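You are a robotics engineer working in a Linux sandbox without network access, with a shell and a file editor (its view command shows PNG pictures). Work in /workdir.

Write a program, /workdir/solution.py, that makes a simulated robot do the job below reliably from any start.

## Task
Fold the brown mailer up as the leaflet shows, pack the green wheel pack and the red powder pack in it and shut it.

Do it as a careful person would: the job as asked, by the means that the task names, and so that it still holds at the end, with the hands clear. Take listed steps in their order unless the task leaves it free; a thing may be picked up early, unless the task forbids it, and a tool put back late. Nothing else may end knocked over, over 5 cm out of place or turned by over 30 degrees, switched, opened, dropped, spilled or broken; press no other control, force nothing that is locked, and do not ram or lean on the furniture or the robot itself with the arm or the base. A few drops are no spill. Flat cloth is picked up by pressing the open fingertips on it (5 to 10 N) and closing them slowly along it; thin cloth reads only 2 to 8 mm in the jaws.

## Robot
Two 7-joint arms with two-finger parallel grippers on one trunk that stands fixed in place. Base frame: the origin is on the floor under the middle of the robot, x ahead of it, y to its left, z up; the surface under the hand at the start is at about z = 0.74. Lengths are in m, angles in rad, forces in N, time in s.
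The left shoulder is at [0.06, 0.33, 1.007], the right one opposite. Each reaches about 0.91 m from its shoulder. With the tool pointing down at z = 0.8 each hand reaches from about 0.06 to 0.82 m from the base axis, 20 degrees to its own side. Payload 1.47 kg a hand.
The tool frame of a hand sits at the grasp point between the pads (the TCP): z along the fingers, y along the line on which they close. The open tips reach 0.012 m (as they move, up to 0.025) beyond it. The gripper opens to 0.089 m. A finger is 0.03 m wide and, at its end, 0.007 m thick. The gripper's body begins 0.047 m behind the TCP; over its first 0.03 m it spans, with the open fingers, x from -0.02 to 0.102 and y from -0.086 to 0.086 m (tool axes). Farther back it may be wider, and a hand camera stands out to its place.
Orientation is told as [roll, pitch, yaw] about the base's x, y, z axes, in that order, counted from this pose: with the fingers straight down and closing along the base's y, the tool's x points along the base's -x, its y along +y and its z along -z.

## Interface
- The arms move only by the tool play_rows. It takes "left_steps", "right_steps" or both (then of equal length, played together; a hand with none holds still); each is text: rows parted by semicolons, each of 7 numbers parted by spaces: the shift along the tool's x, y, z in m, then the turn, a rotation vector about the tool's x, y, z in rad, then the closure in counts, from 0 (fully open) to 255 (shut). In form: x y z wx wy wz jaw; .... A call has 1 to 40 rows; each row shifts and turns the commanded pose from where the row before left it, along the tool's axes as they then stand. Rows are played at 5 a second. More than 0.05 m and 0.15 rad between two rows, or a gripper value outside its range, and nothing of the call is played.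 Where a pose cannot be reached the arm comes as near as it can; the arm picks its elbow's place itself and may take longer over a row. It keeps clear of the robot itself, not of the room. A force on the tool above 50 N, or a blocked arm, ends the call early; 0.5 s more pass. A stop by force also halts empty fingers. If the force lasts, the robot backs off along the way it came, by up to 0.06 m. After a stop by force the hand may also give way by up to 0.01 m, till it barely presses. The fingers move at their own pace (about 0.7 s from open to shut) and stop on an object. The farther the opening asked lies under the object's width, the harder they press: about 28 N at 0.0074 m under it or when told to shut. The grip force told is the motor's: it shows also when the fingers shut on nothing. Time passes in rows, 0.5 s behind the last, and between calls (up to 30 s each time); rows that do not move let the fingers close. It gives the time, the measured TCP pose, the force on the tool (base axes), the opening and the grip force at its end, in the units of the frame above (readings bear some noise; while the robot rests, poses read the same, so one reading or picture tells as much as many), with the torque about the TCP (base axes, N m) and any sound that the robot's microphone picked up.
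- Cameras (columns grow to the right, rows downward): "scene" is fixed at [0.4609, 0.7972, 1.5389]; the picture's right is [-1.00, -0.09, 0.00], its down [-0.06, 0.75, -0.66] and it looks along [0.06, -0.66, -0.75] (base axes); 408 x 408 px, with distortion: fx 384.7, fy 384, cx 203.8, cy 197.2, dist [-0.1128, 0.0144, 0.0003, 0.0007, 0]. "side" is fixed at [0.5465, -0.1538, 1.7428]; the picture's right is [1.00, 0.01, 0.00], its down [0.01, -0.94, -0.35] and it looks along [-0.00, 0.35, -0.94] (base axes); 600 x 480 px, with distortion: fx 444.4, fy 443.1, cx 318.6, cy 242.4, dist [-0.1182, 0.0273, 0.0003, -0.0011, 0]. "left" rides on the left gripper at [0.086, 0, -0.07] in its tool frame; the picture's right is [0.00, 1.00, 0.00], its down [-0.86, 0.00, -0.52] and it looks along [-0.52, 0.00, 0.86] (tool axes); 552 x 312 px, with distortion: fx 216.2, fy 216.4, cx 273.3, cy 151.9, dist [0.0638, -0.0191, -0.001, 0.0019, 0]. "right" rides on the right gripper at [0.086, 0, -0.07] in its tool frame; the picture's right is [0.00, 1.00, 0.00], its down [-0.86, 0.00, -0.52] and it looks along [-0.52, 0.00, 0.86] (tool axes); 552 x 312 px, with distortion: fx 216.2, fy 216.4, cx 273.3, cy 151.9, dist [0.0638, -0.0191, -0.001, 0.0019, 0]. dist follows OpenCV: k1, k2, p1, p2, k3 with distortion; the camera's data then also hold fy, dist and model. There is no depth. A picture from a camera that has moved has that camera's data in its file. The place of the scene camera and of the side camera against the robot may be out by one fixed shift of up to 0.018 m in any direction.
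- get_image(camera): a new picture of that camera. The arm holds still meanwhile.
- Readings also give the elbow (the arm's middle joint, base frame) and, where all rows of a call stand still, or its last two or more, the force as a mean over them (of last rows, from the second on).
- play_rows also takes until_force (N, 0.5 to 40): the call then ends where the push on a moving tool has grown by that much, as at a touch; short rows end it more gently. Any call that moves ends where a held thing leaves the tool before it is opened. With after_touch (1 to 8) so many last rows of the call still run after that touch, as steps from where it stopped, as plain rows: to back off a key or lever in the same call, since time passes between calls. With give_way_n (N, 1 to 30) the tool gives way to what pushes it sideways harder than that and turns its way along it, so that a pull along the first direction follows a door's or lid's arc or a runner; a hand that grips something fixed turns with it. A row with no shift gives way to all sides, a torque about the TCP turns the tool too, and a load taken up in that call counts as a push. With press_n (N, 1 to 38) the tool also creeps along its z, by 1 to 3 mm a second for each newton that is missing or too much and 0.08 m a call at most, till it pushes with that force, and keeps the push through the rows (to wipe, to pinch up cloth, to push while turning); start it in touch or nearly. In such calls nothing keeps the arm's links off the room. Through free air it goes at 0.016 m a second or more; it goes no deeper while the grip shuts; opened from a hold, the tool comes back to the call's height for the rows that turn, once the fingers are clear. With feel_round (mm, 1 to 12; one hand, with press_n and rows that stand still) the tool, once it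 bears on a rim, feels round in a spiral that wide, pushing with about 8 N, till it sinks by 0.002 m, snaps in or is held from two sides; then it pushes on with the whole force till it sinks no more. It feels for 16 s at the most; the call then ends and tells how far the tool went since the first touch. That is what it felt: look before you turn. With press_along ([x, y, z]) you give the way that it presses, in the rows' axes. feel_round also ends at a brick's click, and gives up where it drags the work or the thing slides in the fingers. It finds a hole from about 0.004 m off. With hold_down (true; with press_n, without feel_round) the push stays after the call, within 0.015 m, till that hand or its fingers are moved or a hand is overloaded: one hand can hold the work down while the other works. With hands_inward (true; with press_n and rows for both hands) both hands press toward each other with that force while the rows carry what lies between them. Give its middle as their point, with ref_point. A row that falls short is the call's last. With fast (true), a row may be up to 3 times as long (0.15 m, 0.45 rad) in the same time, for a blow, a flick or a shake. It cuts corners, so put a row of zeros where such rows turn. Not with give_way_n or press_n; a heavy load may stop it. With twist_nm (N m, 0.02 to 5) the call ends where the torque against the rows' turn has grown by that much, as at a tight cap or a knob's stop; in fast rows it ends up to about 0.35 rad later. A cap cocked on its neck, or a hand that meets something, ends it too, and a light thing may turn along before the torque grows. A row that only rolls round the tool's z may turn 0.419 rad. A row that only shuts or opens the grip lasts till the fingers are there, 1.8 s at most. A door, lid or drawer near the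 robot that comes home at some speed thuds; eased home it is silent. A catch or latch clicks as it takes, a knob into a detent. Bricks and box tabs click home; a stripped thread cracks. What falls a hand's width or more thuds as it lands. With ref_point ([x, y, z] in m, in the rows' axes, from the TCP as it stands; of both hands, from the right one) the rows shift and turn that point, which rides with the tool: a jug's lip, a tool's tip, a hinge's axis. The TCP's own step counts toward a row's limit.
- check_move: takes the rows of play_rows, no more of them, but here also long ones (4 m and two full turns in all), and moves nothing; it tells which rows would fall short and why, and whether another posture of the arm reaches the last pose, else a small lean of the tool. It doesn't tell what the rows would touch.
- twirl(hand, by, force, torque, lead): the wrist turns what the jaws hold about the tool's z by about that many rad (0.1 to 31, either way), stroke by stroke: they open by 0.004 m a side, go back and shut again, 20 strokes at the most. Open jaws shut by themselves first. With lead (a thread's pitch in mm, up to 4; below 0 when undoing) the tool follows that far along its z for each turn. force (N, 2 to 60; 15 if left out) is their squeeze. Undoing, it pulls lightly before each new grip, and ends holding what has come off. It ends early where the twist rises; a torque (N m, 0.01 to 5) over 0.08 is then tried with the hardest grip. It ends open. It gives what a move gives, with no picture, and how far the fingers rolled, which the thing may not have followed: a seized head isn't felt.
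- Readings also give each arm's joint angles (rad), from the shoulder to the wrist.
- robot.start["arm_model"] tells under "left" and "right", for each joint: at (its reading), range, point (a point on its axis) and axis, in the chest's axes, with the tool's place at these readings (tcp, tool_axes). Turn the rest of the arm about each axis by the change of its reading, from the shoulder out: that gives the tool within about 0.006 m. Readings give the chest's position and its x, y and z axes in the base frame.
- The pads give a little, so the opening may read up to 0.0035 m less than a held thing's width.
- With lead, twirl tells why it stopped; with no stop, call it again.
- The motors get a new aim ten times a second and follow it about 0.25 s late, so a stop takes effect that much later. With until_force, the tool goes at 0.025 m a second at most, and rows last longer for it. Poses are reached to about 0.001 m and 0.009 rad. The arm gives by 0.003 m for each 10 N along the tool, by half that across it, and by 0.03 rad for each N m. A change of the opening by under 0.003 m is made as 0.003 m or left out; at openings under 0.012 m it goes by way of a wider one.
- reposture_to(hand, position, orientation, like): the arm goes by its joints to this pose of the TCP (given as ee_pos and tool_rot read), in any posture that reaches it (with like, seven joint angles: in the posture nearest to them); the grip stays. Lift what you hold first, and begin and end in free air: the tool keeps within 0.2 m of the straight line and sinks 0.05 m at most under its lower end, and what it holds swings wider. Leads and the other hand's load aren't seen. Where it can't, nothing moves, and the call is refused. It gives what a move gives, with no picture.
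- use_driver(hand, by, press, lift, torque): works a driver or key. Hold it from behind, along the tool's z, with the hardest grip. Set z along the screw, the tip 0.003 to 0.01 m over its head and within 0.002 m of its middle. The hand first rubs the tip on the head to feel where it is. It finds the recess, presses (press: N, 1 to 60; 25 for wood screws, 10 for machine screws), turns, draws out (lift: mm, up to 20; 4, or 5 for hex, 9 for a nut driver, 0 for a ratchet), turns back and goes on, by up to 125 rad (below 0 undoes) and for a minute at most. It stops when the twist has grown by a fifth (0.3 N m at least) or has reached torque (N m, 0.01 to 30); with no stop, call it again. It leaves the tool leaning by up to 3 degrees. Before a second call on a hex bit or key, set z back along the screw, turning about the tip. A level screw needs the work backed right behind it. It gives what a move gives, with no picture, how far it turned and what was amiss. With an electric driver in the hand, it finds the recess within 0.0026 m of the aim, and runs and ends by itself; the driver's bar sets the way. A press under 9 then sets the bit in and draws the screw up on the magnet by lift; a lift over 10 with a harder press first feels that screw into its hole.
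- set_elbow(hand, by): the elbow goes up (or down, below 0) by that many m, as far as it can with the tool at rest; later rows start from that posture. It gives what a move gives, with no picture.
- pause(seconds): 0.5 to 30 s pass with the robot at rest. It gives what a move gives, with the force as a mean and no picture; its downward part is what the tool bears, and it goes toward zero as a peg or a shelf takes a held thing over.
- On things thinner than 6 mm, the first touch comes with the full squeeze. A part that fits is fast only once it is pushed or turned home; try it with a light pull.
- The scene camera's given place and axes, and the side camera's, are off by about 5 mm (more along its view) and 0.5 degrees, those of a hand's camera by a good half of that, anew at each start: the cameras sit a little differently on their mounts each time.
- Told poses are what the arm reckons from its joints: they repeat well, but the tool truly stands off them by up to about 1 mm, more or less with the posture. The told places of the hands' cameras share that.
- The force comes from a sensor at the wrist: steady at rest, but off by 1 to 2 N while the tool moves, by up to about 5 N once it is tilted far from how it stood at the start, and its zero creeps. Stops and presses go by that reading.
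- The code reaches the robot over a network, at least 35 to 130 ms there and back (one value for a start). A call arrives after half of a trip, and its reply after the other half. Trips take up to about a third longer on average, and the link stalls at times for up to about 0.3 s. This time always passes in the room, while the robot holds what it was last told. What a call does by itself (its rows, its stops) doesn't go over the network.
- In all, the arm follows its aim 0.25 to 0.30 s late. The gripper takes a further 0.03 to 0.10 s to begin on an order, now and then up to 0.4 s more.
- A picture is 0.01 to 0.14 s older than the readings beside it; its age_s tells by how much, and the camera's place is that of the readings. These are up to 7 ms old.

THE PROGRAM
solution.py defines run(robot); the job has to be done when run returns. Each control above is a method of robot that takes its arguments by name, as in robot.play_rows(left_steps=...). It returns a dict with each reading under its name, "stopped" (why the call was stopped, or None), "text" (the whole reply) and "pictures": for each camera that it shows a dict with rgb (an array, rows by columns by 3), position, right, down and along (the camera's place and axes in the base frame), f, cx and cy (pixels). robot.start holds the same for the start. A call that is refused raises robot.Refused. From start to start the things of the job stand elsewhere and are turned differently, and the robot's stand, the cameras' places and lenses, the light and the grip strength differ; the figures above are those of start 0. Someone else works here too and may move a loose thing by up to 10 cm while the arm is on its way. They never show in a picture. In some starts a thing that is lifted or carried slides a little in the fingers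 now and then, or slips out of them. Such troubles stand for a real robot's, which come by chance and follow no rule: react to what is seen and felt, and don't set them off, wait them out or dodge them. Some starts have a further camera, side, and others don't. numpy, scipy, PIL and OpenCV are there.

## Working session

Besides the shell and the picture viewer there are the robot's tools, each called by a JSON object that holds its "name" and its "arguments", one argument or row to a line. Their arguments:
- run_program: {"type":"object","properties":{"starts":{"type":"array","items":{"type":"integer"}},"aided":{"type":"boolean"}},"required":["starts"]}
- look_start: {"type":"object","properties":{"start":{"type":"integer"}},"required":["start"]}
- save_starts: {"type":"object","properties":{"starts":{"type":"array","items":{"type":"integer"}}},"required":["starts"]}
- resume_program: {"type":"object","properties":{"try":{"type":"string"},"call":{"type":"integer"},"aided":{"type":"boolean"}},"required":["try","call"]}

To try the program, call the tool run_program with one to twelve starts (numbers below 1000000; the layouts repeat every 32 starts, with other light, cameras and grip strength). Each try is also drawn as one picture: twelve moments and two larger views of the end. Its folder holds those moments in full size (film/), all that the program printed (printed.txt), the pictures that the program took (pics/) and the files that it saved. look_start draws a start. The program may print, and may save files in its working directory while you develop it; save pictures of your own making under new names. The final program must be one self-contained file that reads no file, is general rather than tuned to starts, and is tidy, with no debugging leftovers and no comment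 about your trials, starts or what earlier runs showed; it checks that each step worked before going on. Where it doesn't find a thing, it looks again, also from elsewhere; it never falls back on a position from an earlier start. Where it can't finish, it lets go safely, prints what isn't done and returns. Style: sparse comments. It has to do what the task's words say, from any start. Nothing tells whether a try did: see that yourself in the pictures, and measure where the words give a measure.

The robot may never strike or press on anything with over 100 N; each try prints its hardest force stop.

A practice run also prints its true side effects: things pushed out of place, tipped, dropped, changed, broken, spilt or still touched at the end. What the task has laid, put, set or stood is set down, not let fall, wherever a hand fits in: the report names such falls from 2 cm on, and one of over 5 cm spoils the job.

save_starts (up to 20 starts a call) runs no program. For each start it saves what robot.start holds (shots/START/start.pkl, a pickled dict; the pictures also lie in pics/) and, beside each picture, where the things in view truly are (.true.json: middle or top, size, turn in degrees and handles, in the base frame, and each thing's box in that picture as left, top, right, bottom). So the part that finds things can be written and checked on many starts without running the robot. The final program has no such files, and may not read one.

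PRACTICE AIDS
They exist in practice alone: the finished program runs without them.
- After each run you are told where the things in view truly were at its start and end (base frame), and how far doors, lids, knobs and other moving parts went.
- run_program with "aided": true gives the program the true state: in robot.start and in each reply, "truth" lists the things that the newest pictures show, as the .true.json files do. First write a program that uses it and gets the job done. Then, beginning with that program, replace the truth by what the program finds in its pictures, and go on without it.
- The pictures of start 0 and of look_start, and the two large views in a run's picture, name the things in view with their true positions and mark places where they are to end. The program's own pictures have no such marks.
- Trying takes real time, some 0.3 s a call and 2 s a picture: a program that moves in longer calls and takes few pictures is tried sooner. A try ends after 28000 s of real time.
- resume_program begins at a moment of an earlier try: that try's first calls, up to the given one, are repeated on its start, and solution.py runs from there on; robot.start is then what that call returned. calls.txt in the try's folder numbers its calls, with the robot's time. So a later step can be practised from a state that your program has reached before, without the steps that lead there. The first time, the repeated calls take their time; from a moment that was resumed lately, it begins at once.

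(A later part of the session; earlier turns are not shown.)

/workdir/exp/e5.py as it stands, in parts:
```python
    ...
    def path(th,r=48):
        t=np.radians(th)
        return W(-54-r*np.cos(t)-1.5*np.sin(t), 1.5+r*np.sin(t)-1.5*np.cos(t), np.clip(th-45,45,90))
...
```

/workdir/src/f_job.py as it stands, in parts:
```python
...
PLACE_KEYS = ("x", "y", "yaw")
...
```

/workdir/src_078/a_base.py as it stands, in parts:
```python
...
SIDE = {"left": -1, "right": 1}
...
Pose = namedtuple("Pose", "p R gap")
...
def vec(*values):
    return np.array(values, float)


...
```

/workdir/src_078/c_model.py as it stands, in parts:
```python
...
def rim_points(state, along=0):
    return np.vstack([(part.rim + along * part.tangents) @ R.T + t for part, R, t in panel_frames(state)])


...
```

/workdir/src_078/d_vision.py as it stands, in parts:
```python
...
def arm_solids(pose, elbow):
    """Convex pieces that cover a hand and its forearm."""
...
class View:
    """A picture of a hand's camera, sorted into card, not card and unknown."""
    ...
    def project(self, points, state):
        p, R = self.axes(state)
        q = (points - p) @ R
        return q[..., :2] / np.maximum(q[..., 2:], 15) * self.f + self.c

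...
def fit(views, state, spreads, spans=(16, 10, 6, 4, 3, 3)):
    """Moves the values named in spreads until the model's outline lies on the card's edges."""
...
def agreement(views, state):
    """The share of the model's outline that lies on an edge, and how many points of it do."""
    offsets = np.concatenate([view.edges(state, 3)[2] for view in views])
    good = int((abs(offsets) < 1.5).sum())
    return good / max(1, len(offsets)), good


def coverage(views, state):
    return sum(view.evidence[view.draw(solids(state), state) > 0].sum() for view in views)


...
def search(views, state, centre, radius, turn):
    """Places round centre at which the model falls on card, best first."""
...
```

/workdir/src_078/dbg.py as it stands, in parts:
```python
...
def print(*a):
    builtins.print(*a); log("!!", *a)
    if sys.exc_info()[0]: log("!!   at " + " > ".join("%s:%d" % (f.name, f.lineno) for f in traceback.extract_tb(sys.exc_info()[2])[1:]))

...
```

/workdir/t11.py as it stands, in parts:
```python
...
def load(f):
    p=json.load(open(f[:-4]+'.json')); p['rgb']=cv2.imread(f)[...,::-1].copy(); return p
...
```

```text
truly, at the end (base frame, m): brown mailer middle [0.59, 0.006, 0.741], turned -90.0 degrees; green wheel pack middle [0.592, 0.037, 0.753], turned -176.0 degrees; red powder pack middle [0.59, -0.033, 0.752], turned 180.0 degrees; brown mailer right lid wing middle [0.587, -0.066, 0.818], turned to 91.7 degrees (shut 90.0, open 0.0); brown mailer right wall top middle [0.591, -0.075, 0.805], turned to 83.7 degrees (shut 90.0, open 0.0); brown mailer tuck flap middle [0.533, 0.005, 0.858], turned to 56.4 degrees (shut 90.0, open 0.0); brown mailer left lid wing middle [0.586, 0.077, 0.818], turned to 90.9 degrees (shut 90.0, open 0.0); brown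 mailer left wall top middle [0.59, 0.086, 0.805], turned to 82.5 degrees (shut 90.0, open 0.0); brown mailer right front ear middle [0.561, -0.075, 0.771], turned to 89.5 degrees (shut 90.0, open 0.0); brown mailer right outer wall middle [0.591, -0.078, 0.773], turned to 89.6 degrees (shut 90.0, open 0.0); brown mailer right inner wall middle [0.591, -0.071, 0.774], turned to 95.7 degrees (shut 90.0, open 0.0); brown mailer lid middle [0.601, 0.006, 0.836], turned to 51.8 degrees (shut 90.0, open 0.0); brown mailer left front ear middle [0.56, 0.086, 0.771], turned to 89.5 degrees (shut 90.0, open 0.0); brown mailer left outer wall middle [0.59, 0.089, 0.773], turned to 89.6 degrees (shut 90.0, open 0.0); brown mailer left inner wall middle [0.59, 0.082, 0.774], turned to 96.8 degrees (shut 90.0, open 0.0); brown mailer left back ear middle [0.619, 0.086, 0.771], turned to 89.5 degrees (shut 90.0, open 0.0)
truly, parts that move: brown mailer right inner wall turns from 90 (shut) to 0 (open) degrees: 0 at the start, 0 to 109.3 on the way, 95.7 at the end; brown mailer right wall top turns from 90 (shut) to 0 (open) degrees: 0 at the start, 0 to 83.7 on the way, 83.7 at the end; brown mailer right outer wall turns from 90 (shut) to 0 (open) degrees: -0 at the start, -0 to 90.4 on the way, 89.6 at the end; brown mailer right back ear turns from 90 (shut) to 0 (open) degrees: 0 at the start, -1.6 to 143.2 on the way, 89.5 at the end; brown mailer right front ear turns from 90 (shut) to 0 (open) degrees: -0 at the start, -0 to 144.1 on the way, 89.5 at the end; brown mailer right lid wing turns from 90 (shut) to 0 (open) degrees: 0 at the start, -0.8 to 154.3 on the way, 91.7 at the end; brown mailer front wall turns from 90 (shut) to 0 (open) degrees: 0 at the start, 0 to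 132.3 on the way, 91 at the end; brown mailer left front ear turns from 90 (shut) to 0 (open) degrees: -0 at the start, -0 to 145.1 on the way, 89.5 at the end
Could not pack the green wheel pack: the arm was stopped (stopped (left hand): the held thing left the tool; the commanded pose is now the measured one).
The mailer is folded, packed and shut.

start 55: the program ran to its end; ended at 806 s after 333 calls; force stops 0; side effects: none; picture: runs/079_start55/film.png
truly, at the start (base frame, m): brown mailer middle [0.557, 0.006, 0.741], turned -54.0 degrees; green wheel pack middle [0.58, 0.461, 0.75], turned -100.0 degrees; brown mailer inside top [0.56, 0.008, 0.743], turned -54.0 degrees; red powder pack middle [0.545, -0.245, 0.749], turned 73.0 degrees; brown mailer right front ear middle [0.549, -0.127, 0.741], turned to -0.0 degrees (shut 90.0, open 0.0); brown mailer front wall middle [0.488, -0.044, 0.741], turned to 0.0 degrees (shut 90.0, open 0.0); brown mailer left inner wall middle [0.45, 0.156, 0.741], turned to 0.0 degrees (shut 90.0, open 0.0); brown mailer left wall top middle [0.47, 0.128, 0.741], turned to 0.0 degrees (shut 90.0, open 0.0); brown mailer left outer wall middle [0.49, 0.1, 0.741], turned to -0.0 degrees (shut 90.0, open 0.0); brown mailer right outer wall middle [0.624, -0.088, 0.741], turned to -0.0 degrees (shut 90.0, open 0.0); brown mailer left front ear middle [0.428, 0.041, 0.741], turned to -0.0 degrees (shut 90.0, open 0.0); brown mailer left back ear middle [0.565, 0.139, 0.741], turned to 0.0 degrees (shut 90.0, open 0.0); brown mailer right wall top middle [0.644, -0.116, 0.741], turned to 0.0 degrees (shut 90.0, open 0.0); brown mailer right inner wall middle [0.664, -0.144, 0.741], turned to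 0.0 degrees (shut 90.0, open 0.0); brown mailer left lid wing middle [0.639, 0.182, 0.741], turned to 0.0 degrees (shut 90.0, open 0.0); brown mailer right back ear middle [0.686, -0.03, 0.741], turned to 0.0 degrees (shut 90.0, open 0.0)
truly, at the end (base frame, m): brown mailer middle [0.574, -0.001, 0.741], turned -92.0 degrees; green wheel pack middle [0.578, 0.03, 0.753], turned -178.0 degrees; brown mailer inside top [0.578, -0.001, 0.743], turned -92.0 degrees; red powder pack middle [0.574, -0.038, 0.752], turned -4.0 degrees; brown mailer right wall top middle [0.572, -0.081, 0.805], turned to 82.4 degrees (shut 90.0, open 0.0); brown mailer left wall top middle [0.576, 0.079, 0.805], turned to 82.5 degrees (shut 90.0, open 0.0); brown mailer right lid wing middle [0.573, -0.072, 0.779], turned to 92.6 degrees (shut 90.0, open 0.0); brown mailer right outer wall middle [0.572, -0.084, 0.773], turned to 89.6 degrees (shut 90.0, open 0.0); brown mailer right inner wall middle [0.572, -0.077, 0.774], turned to 96.9 degrees (shut 90.0, open 0.0); brown mailer right front ear middle [0.541, -0.08, 0.772], turned to 89.5 degrees (shut 90.0, open 0.0); brown mailer right back ear middle [0.601, -0.082, 0.771], turned to 89.5 degrees (shut 90.0, open 0.0); brown mailer left lid wing middle [0.577, 0.069, 0.779], turned to 94.1 degrees (shut 90.0, open 0.0); brown mailer left outer wall middle [0.576, 0.083, 0.773], turned to 89.6 degrees (shut 90.0, open 0.0); brown mailer left inner wall middle [0.576, 0.075, 0.774], turned to 96.7 degrees (shut 90.0, open 0.0); brown mailer left front ear middle [0.546, 0.08, 0.772], turned to 89.5 degrees (shut 90.0, open 0.0); brown mailer lid middle [0.575, -0.001, 0.802], turned to 91.5 degrees (shut 90.0, open 0.0)
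truly, parts that move: brown mailer right front ear turns from 90 (shut) to 0 (open) degrees: -0 at the start, -0 to 143 on the way, 89.5 at the end; brown mailer front wall turns from 90 (shut) to 0 (open) degrees: 0 at the start, 0 to 131.4 on the way, 89.6 at the end; brown mailer left inner wall turns from 90 (shut) to 0 (open) degrees: 0 at the start, 0 to 109.6 on the way, 96.7 at the end; brown mailer left wall top turns from 90 (shut) to 0 (open) degrees: 0 at the start, -0.5 to 82.5 on the way, 82.5 at the end; brown mailer left outer wall turns from 90 (shut) to 0 (open) degrees: -0 at the start, -0 to 90.4 on the way, 89.6 at the end; brown mailer right outer wall turns from 90 (shut) to 0 (open) degrees: -0 at the start, -0 to 90.4 on the way, 89.6 at the end; brown mailer left front ear turns from 90 (shut) to 0 (open) degrees: -0 at the start, -0 to 142.2 on the way, 89.5 at the end; brown mailer left back ear turns from 90 (shut) to 0 (open) degrees: 0 at the start, -1.6 to 143.6 on the way, 89.5 at the end
The mailer is folded, packed and shut.
```

View /workdir/runs/079_start54/film.png

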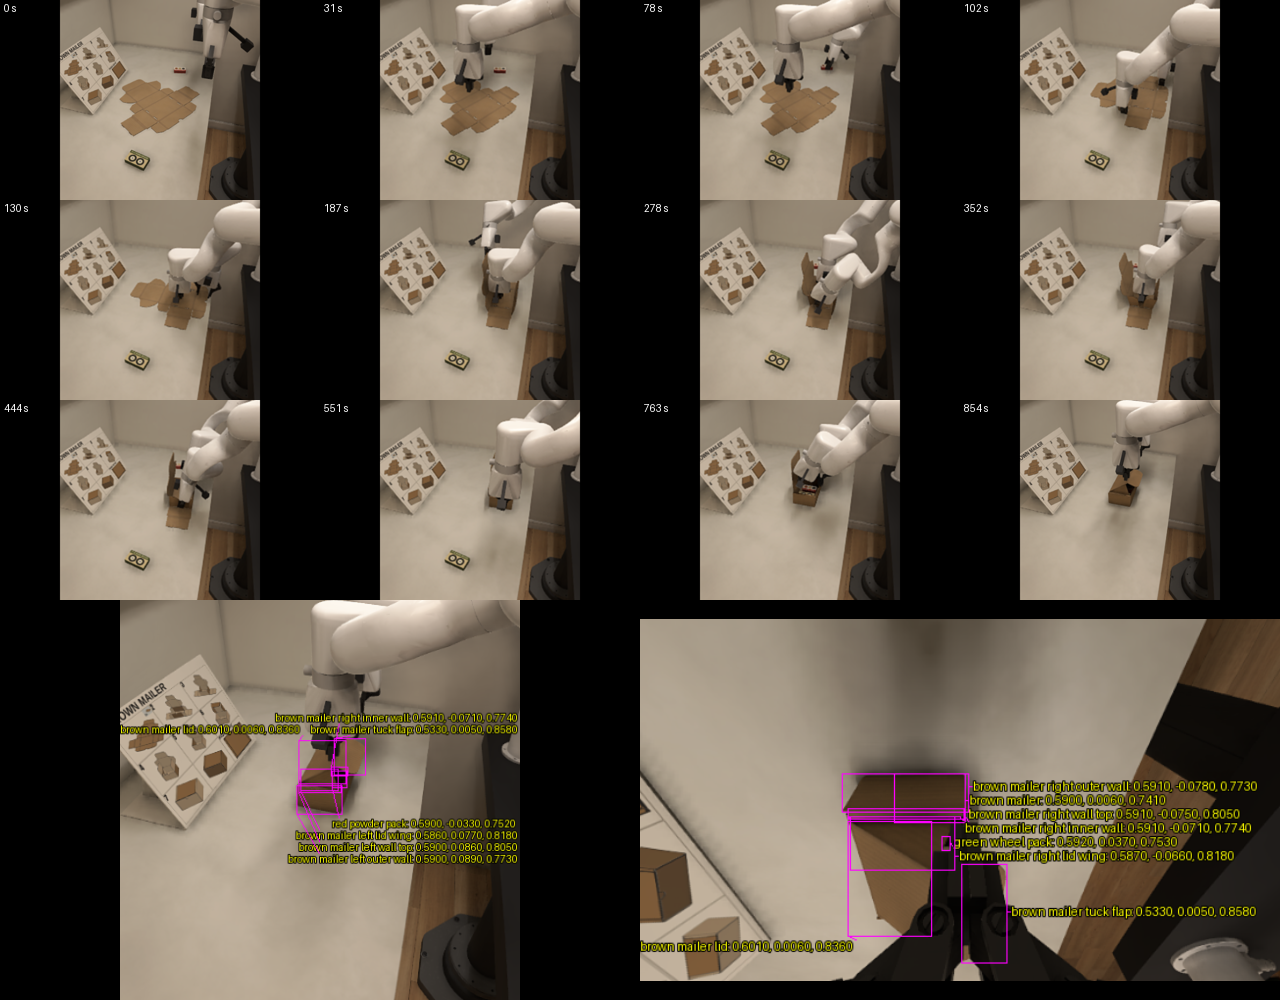

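```bash
cd /workdir; ls runs/079_start54 runs/079_start54/pics | head -30; tail -40 runs/079_start54/calls.txt | cut -c1-200
```

```text
runs/079_start54:
calls.txt
film
film.png
pics
printed.txt
solution.py

runs/079_start54/pics:
000_left.json
000_left.png
000_right.json
000_right.png
000_scene.json
000_scene.png
000_side.json
000_side.png
006_left.json
006_left.png
007_right.json
007_right.png
009_left.json
009_left.png
010_right.json
010_right.png
013_left.json
013_left.png
014_right.json
014_right.png
016_left.json
323 740.8 s get_image
324 741.0 s get_image
325 744.9 s play_rows
326 745.0 s get_image
327 752.5 s play_rows
328 763.1 s pause
329 765.3 s play_rows
330 766.3 s play_rows
331 767.5 s play_rows
332 769.0 s play_rows
333 769.0 s get_image
334 771.7 s play_rows
335 773.4 s play_rows
336 774.7 s reposture_to
337 776.0 s play_rows
338 778.3 s play_rows
339 780.3 s play_rows
340 781.8 s play_rows
341 783.2 s play_rows
342 784.6 s play_rows
343 784.7 s get_image
344 789.6 s play_rows
345 800.2 s play_rows
346 803.5 s play_rows
347 811.3 s play_rows
348 819.9 s pause
349 826.5 s play_rows
350 829.8 s play_rows
351 829.9 s get_image
352 831.6 s play_rows
353 840.8 s play_rows
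354 842.9 s play_rows
355 845.2 s play_rows
356 849.1 s play_rows
357 851.9 s play_rows
358 853.7 s play_rows
359 853.8 s get_image
360 854.0 s get_image
361 854.2 s get_image
362 854.3 s get_image
```

```bash
cd /workdir && cat mont.py; ls runs/079_start54/pics | tail -22 | tr '\n' ' '; cd runs/079_start54/pics; python3 /workdir/mont.py /tmp/m.png 3 552 333_*.png 343_*.png 351_*.png 359_*.png 360_*.png 361_*.png; tail -22 ../../079_start53/calls.txt
```

```text
import sys
from PIL import Image, ImageDraw
# usage: mont.py out cols width files...
out,cols,w=sys.argv[1],int(sys.argv[2]),int(sys.argv[3])
ims=[]
for f in sys.argv[4:]:
    crop=None
    if '@' in f:
        f,c=f.split('@'); crop=tuple(int(x) for x in c.split(','))
    im=Image.open(f).convert('RGB')
    if crop: im=im.crop(crop)
    im=im.resize((w,int(im.height*w/im.width)),Image.LANCZOS)
    ImageDraw.Draw(im).text((4,4),f.split('/')[-1][:-4],fill=(255,0,0))
    ims.append(im)
rows=[ims[i:i+cols] for i in range(0,len(ims),cols)]
H=sum(max(i.height for i in r) for r in rows)
W=Image.new('RGB',(w*cols,H)); y=0
for r in rows:
    for k,i in enumerate(r): W.paste(i,(k*w,y))
    y+=max(i.height for i in r)
W.save(out)
365_right.json 365_right.png 368_left.json 368_left.png 369_right.json 369_right.png 371_left.json 371_left.png 379_left.json 379_left.png 389_left.json 389_left.png 398_left.json 398_left.png 407_left.json 407_left.png 408_right.json 408_right.png 409_left.json 409_left.png 410_right.json 410_right.png 298 711.7 s play_rows
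299 713.1 s play_rows
300 713.3 s get_image
301 718.8 s play_rows
302 730.3 s play_rows
303 733.6 s play_rows
304 741.5 s play_rows
305 750.0 s pause
306 757.4 s play_rows
307 760.7 s play_rows
308 760.8 s get_image
309 762.5 s play_rows
310 772.2 s play_rows
311 774.3 s play_rows
312 776.6 s play_rows
313 780.1 s play_rows
314 782.3 s play_rows
315 784.9 s play_rows
316 785.0 s get_image
317 785.2 s get_image
318 785.4 s get_image
319 785.6 s get_imageTraceback (most recent call last):
  File "/workdir/mont.py", line 10, in <module>
    im=Image.open(f).convert('RGB')
       ~~~~~~~~~~^^^
    fp = builtins.open(filename, "rb")
FileNotFoundError: [Errno 2] No such file or directory: '333_*.png'
```

View /tmp/m.png

```text
The path /tmp/m.png does not exist. Please provide a valid path.
```

```bash
cd /workdir/runs/079_start54/pics; python3 /workdir/mont.py /tmp/m.png 3 552 371_*.png 379_*.png 389_*.png 398_*.png 407_*.png 408_*.png $(ls ../../079_start53/pics/*left.png | tail -4 | head -3)
```

```text
(no output)
```

View /tmp/m.png

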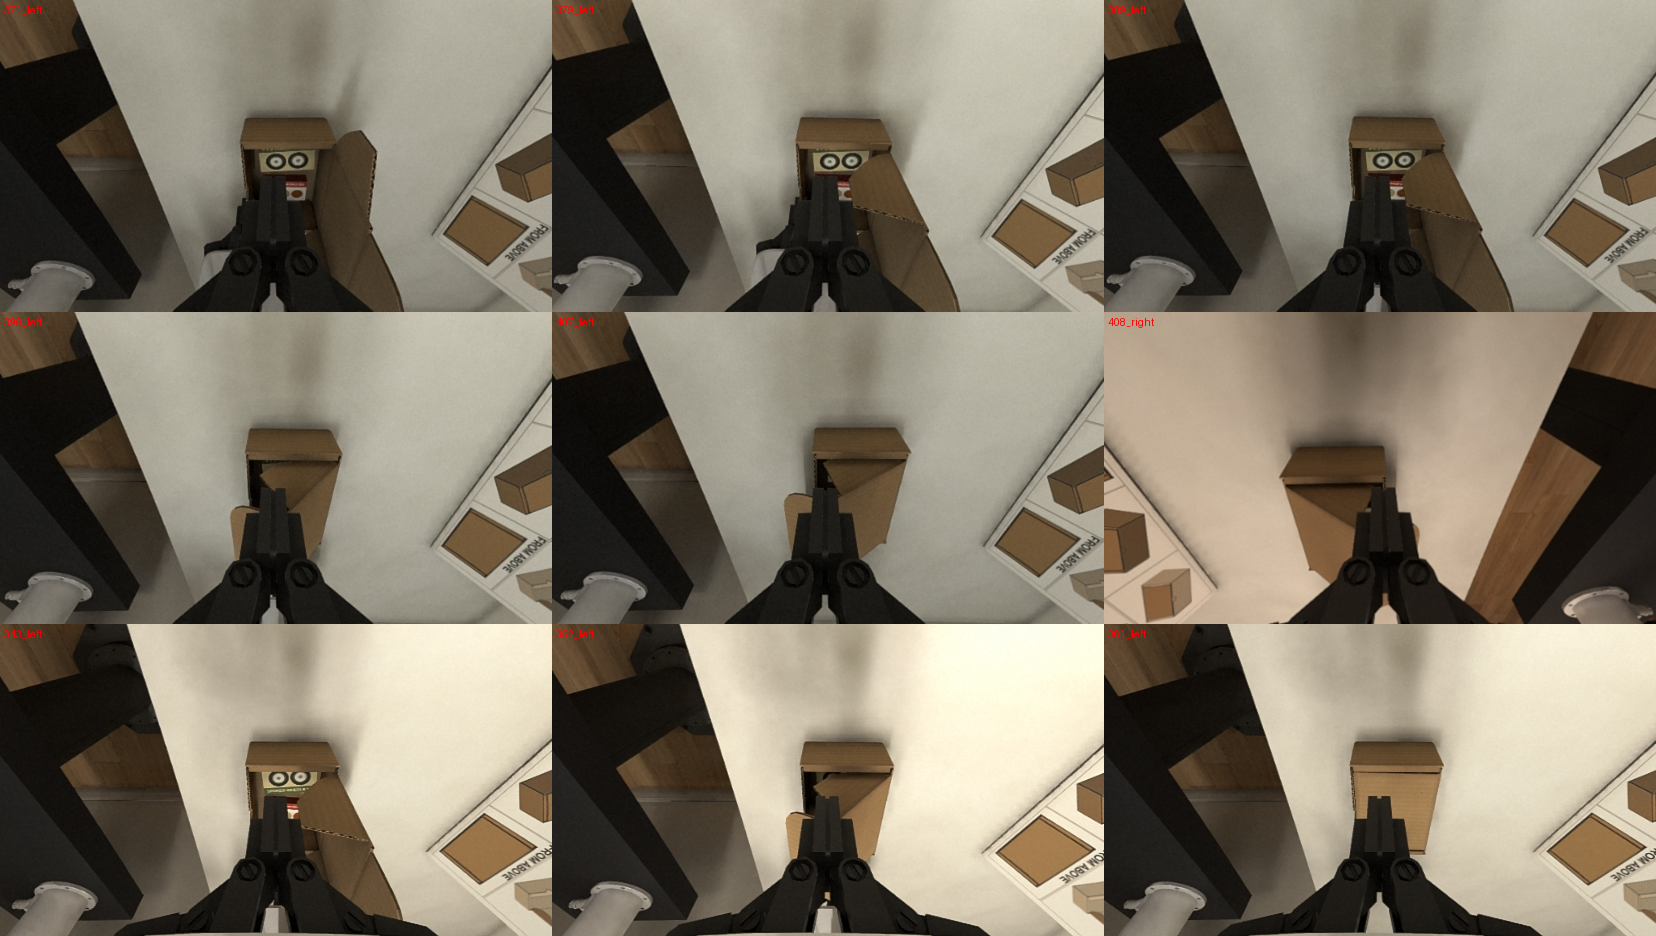

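View /workdir/runs/079_start36/film.png

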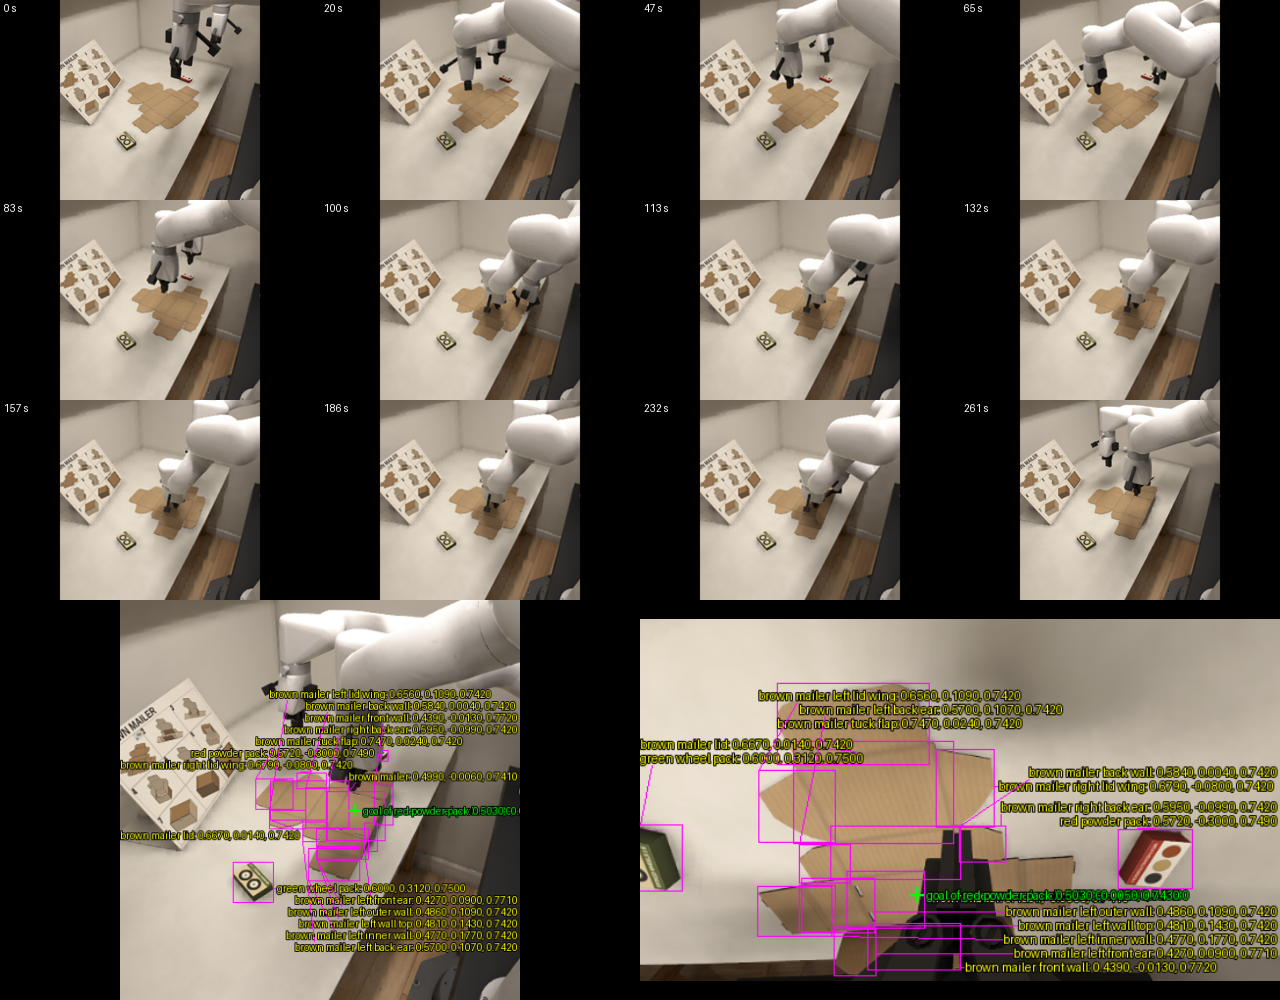

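```bash
cd /workdir/runs/079_start50/pics; ls | tr '\n' ' ' | cut -c1-600; python3 /workdir/mont.py /tmp/m.png 3 552 $(ls *left.png *right.png | sort | sed -n 3,8p); cd ../../079_start36; sed -n 14,75p calls.txt | awk '{printf "%s %s %s; ", $1,$2,$4}'; ls pics | grep png | tr '\n' ' '
```

```text
000_left.json 000_left.png 000_right.json 000_right.png 000_scene.json 000_scene.png 000_side.json 000_side.png 005_left.json 005_left.png 006_right.json 006_right.png 009_left.json 009_left.png 010_right.json 010_right.png 012_left.json 012_left.png 013_right.json 013_right.png 021_left.json 021_left.png 022_right.json 022_right.png 024_left.json 024_left.png 025_right.json 025_right.png 028_left.json 028_left.png 029_right.json 029_right.png 036_left.json 036_left.png 037_right.json 037_right.png 040_left.json 040_left.png 041_right.json 041_right.png 043_left.json 043_left.png 044_right.jso
14 22.6 get_image; 15 32.0 reposture_to; 16 35.1 reposture_to; 17 35.1 get_image; 18 35.2 get_image; 19 41.7 reposture_to; 20 41.8 get_image; 21 47.1 reposture_to; 22 48.1 play_rows; 23 48.1 get_image; 24 49.9 play_rows; 25 51.6 play_rows; 26 53.2 play_rows; 27 54.5 play_rows; 28 55.3 play_rows; 29 57.3 play_rows; 30 58.7 play_rows; 31 60.1 play_rows; 32 63.0 reposture_to; 33 64.7 reposture_to; 34 64.8 get_image; 35 64.8 get_image; 36 66.5 play_rows; 37 68.2 play_rows; 38 69.9 play_rows; 39 75.5 play_rows; 40 77.3 play_rows; 41 79.9 reposture_to; 42 82.5 reposture_to; 43 82.6 get_image; 44 82.7 get_image; 45 84.0 play_rows; 46 85.2 reposture_to; 47 86.8 play_rows; 48 88.5 play_rows; 49 90.5 play_rows; 50 91.9 play_rows; 51 93.3 play_rows; 52 94.7 play_rows; 53 96.0 play_rows; 54 96.0 get_image; 55 98.3 reposture_to; 56 99.7 play_rows; 57 101.1 play_rows; 58 102.7 play_rows; 59 106.9 play_rows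; 60 109.3 play_rows; 61 109.4 get_image; 62 110.4 play_rows; 63 112.0 play_rows; 64 112.9 play_rows; 65 116.8 reposture_to; 66 117.8 reposture_to; 67 119.3 play_rows; 68 120.9 play_rows; 69 122.6 play_rows; 70 124.2 play_rows; 71 124.3 get_image; 72 124.4 get_image; 73 125.8 reposture_to; 74 127.4 play_rows; 75 129.1 play_rows; 000_left.png 000_right.png 000_scene.png 000_side.png 006_left.png 007_right.png 009_left.png 010_right.png 013_left.png 014_right.png 016_left.png 017_right.png 021_left.png 022_right.png 025_right.png 029_right.png 043_left.png 044_right.png 055_left.png 056_right.png 068_right.png 077_right.png 089_left.png 090_right.png 100_right.png 104_right.png 111_left.png 112_right.png 121_right.png 129_right.png 136_left.png 137_right.png 146_right.png 154_right.png 164_right.png 165_right.png 
```

View /tmp/m.png

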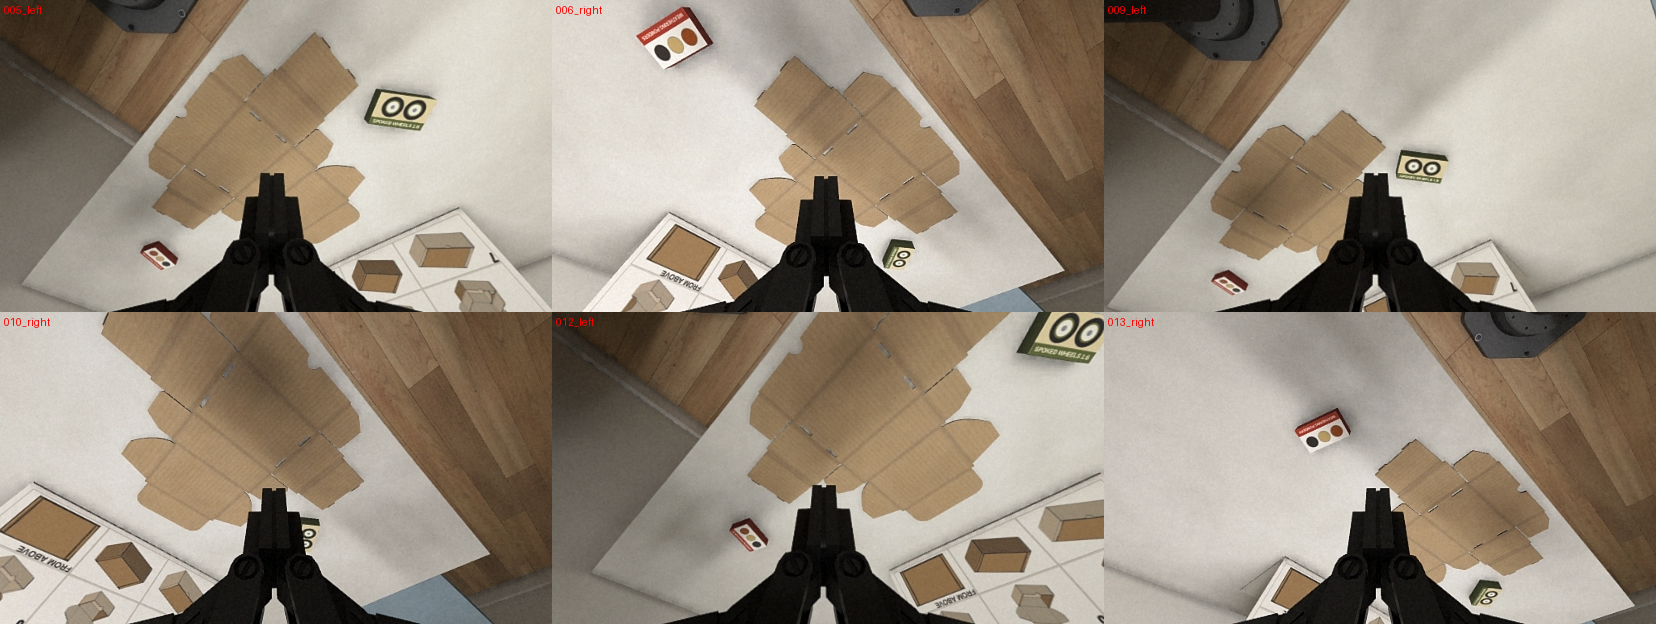

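```bash
cd /workdir && cat runs/079_start50/pics/005_left.json; cat > off.py <<'E'
# offline views from a try's pics folder (no readings: hand poses are taken from the cameras)
import sys, glob, json, pickle
from PIL import Image
for f in ('a_base','b_arms','c_model','d_vision','e_paths','f_job'): exec(open(f'/workdir/src/{f}.py').read())
def pic(path):
    j = json.load(open(path[:-4] + '.json')); j['rgb'] = np.array(Image.open(path).convert('RGB')); return j
_c = np.column_stack([(0,1,0),(-.8572,0,-.515),(-.515,0,.8572)])
def hand_pose(p, gap=0):
    R = np.column_stack([p[a] for a in ('right','down','along')]) @ _c.T
    return Pose(np.array(p['position'])*1000 - R @ (86,0,-70), R, gap)
def views(run, nums, colours=None, gaps={}):
    colours = {} if colours is None else colours
    files = [glob.glob(f'/workdir/runs/{run}/pics/{n:03d}_*.png')[0] for n in nums]
    ps = [(f.split('_')[-1][:-4], pic(f)) for f in files]; out = []
    hidden = [s for h, p in ps for s in arm_solids(hand_pose(p, gaps.get(h, 0)), vec(150, -330*SIDE[h], 1280))]
    for h, p in ps:
        v = View(p, h, hidden, colours.get(h)); colours[h] = v.table_colour; v.pic = p; out.append(v)
    return out
def show(vs, state, name, cols=2):
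    ims = []
    for v in vs:
        p = v.pic; K = np.array([[v.f[0],0,v.c[0]],[0,v.f[1],v.c[1]],[0,0,1]])
        a = cv2.undistort(p['rgb'], K, np.array(p['dist'])).copy()
        if state:
            for q in v.project(rim_points(state), state): cv2.circle(a, tuple(np.int32(q+.5)), 0, (0,0,255), -1)
        e = np.zeros_like(a); e[v.evidence > 0] = (0,255,0); e[v.evidence < 0] = (90,90,90); e[~v.free] = (60,0,0); e[v.free & ~v.known] = (255,0,255)
        ims.append(np.hstack([a, e]))
    Image.fromarray(np.vstack(ims)).save(name)
E
cat > t30.py <<'E'
exec(open('/workdir/off.py').read())
vs = views('079_start50', (5, 6))
st = defaultdict(float)
found = [fit(vs, s, dict(x=30, y=30, yaw=15)) for s in search(vs, st, vec(560, 50, 0), 280, 180)]
for s in found: print([round(s[k],1) for k in PLACE_KEYS], coverage(vs, s), sum((v.evidence > 0).sum() for v in vs), agreement(vs, s))
print([v.table_colour for v in vs])
show(vs, max(found, key=lambda s: coverage(vs, s)), '/tmp/m.png')
E
python3 t30.py
```

```text
{"position": [0.4803, 0.2418, 1.0635], "right": [0.7073, 0.7069, -0.0031], "down": [0.6069, -0.605, 0.5155], "along": [0.3625, -0.3664, -0.8569], "f": 216.2, "cx": 273.3, "cy": 151.9, "fy": 216.4, "dist": [0.0638, -0.0191, -0.001, 0.0019, 0], "model": "radial", "age_s": 0.124}[np.float64(581.6), np.float64(54.4), np.float64(-88.5)] 40883.0 55515 (0.7730496453900709, 436)
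[np.float64(581.1), np.float64(54.6), np.float64(91.8)] 40703.0 55515 (0.5263157894736842, 290)
[np.float64(610.1), np.float64(19.4), np.float64(-12.7)] 28254.0 55515 (0.10865191146881288, 54)
[array([0.02433879, 0.06077978], dtype=float32), array([0.0269188, 0.0412735], dtype=float32)]
```

View /tmp/m.png

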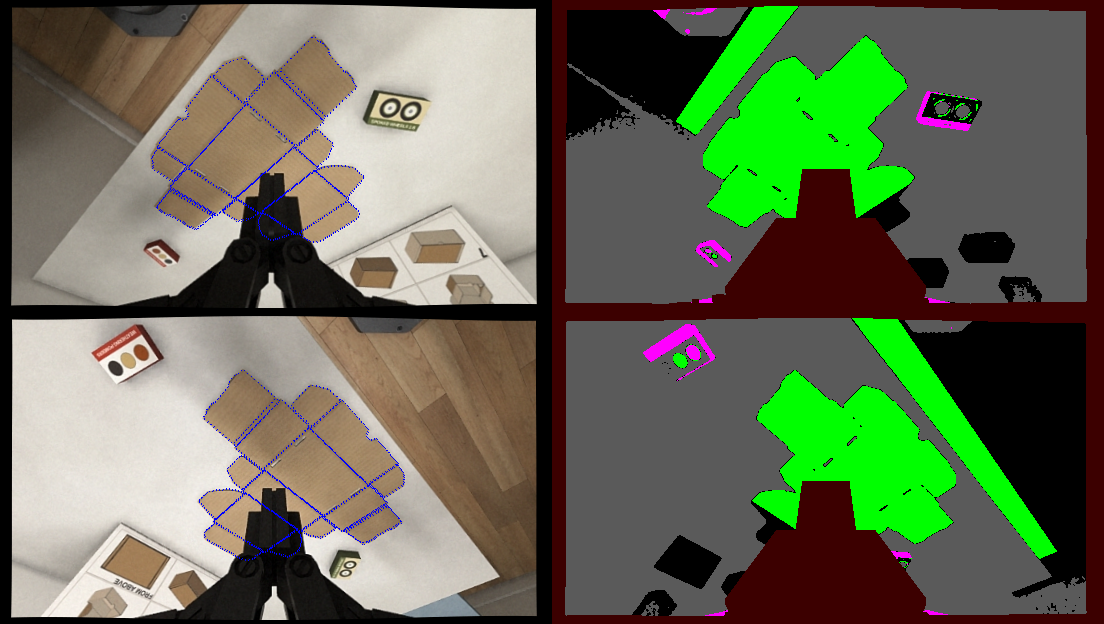

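```bash
cd /workdir && ls shots | tr '\n' ' '; ls shots/18 shots/18/pics; cat > t31.py <<'E'
exec(open('/workdir/off.py').read())
import os
def ortho(p, z=740):
    K = np.array([[p['f'],0,p['cx']],[0,p.get('fy',p['f']),p['cy']],[0,0,1]])
    R = np.column_stack([p[a] for a in ('right','down','along')]); P = np.array(p['position'])*1000
    xs, ys = np.arange(900, 200, -4.), np.arange(600, -600, -4.)
    W = np.stack([*np.meshgrid(xs, ys, indexing='ij'), np.full((len(xs), len(ys)), z)], -1)
    q = (W - P) @ R
    uv = cv2.projectPoints(q.reshape(-1,1,3), np.zeros(3), np.zeros(3), K, np.array(p['dist']))[0].reshape(len(xs), len(ys), 2)
    im = cv2.remap(p['rgb'], np.float32(uv), None, cv2.INTER_LINEAR)
    for x in (300, 350, 400, 450): im[int((900-x)/4), ::3] = (255,0,0) if x % 100 == 0 else (0,0,255)
    return im
ims = []
for s in range(32):
    im = ortho(pic(f'shots/{s}/pics/000_scene.png')); cv2.putText(im, str(s), (5,20), 0, .7, (255,255,0), 2); ims.append(im)
ims += [ims[0]*0]*4
Image.fromarray(np.vstack([np.hstack(ims[i:i+6]) for i in range(0,36,6)])).save('/tmp/m.png')
E
python3 t31.py
```

```text
0 1 10 11 12 13 14 15 16 17 18 19 2 20 21 22 23 24 25 26 27 28 29 3 30 31 4 5 6 7 8 9 shots/18:
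pics
start.pkl

shots/18/pics:
000_left.json
000_left.png
000_left.true.json
000_right.json
000_right.png
000_right.true.json
000_scene.json
000_scene.png
000_scene.true.json
000_side.json
000_side.png
000_side.true.json
```

View /tmp/m.png

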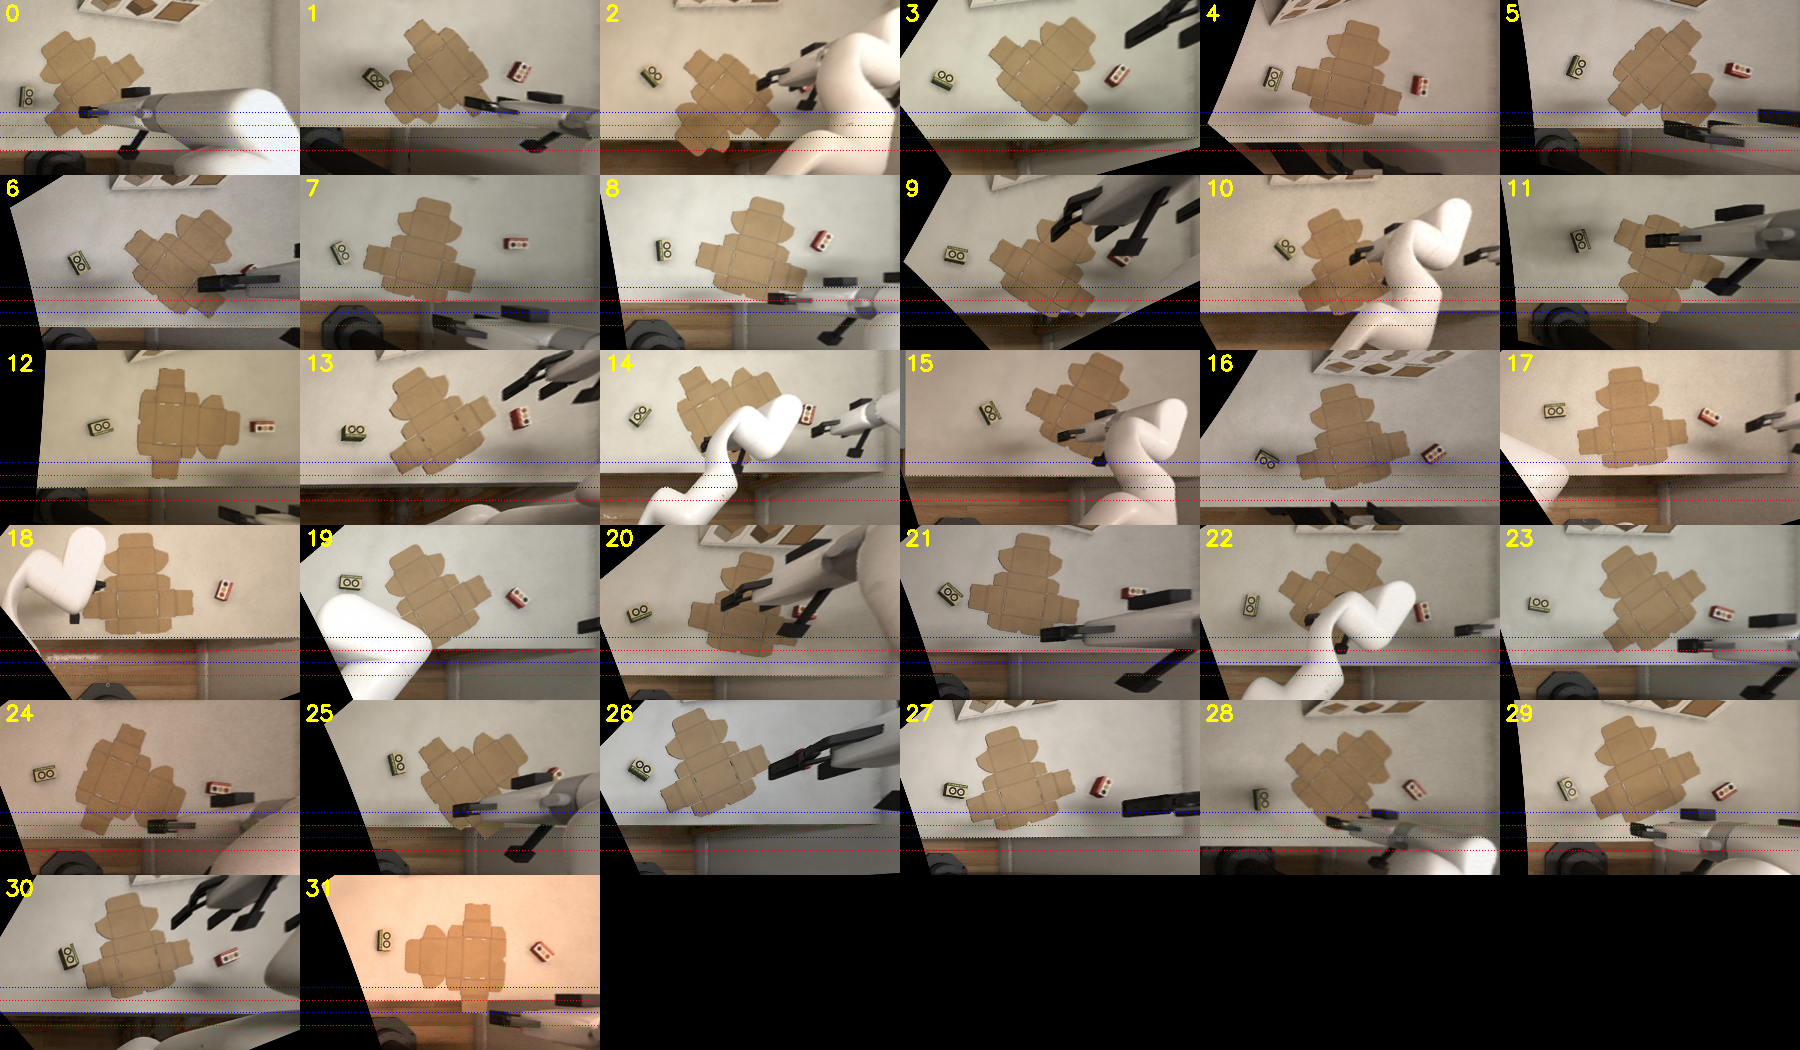

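```bash
cd /workdir/runs/079_start36/pics; python3 /workdir/mont.py /tmp/m.png 3 552 056_*.png 068_*.png 077_*.png 090_*.png 100_*.png 104_*.png 112_*.png 129_*.png 154_*.png; cd ..; sed -n 76,150p calls.txt | awk '{printf "%s %s %s; ", $1,$2,substr($4,1,4)}'
```

```text
76 131.1 play; 77 132.5 play; 78 133.8 play; 79 135.2 play; 80 135.3 get_; 81 136.8 repo; 82 139.6 play; 83 139.6 get_; 84 141.9 play; 85 143.7 play; 86 145.2 play; 87 146.8 play; 88 148.4 play; 89 148.5 get_; 90 148.6 get_; 91 149.9 repo; 92 151.5 play; 93 153.2 play; 94 155.2 play; 95 156.6 play; 96 158.0 play; 97 159.4 play; 98 159.4 get_; 99 161.5 repo; 100 162.7 play; 101 164.1 play; 102 165.7 play; 103 169.9 play; 104 172.3 play; 105 172.4 get_; 106 173.9 play; 107 175.5 play; 108 177.1 play; 109 179.5 play; 110 181.1 play; 111 181.1 get_; 112 181.2 get_; 113 182.6 repo; 114 184.2 play; 115 185.9 play; 116 187.9 play; 117 189.3 play; 118 190.7 play; 119 192.1 play; 120 192.1 get_; 121 194.8 repo; 122 196.2 play; 123 197.7 play; 124 199.2 play; 125 203.6 play; 126 206.0 play; 127 206.0 get_; 128 211.7 play; 129 232.2 paus; 130 234.9 play; 131 235.9 play; 132 239.8 repo; 133 240.8 repo; 134 243.0 play; 135 243.0 get_; 136 243.1 get_; 137 245.6 repo; 138 247.1 play; 139 248.7 play; 140 250.3 play; 141 252.1 play; 142 253.1 play; 143 253.9 play; 144 255.5 play; 145 256.4 play; 146 257.2 play; 147 258.0 play; 148 258.9 play; 149 259.7 play; 150 260.5 play; 
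```

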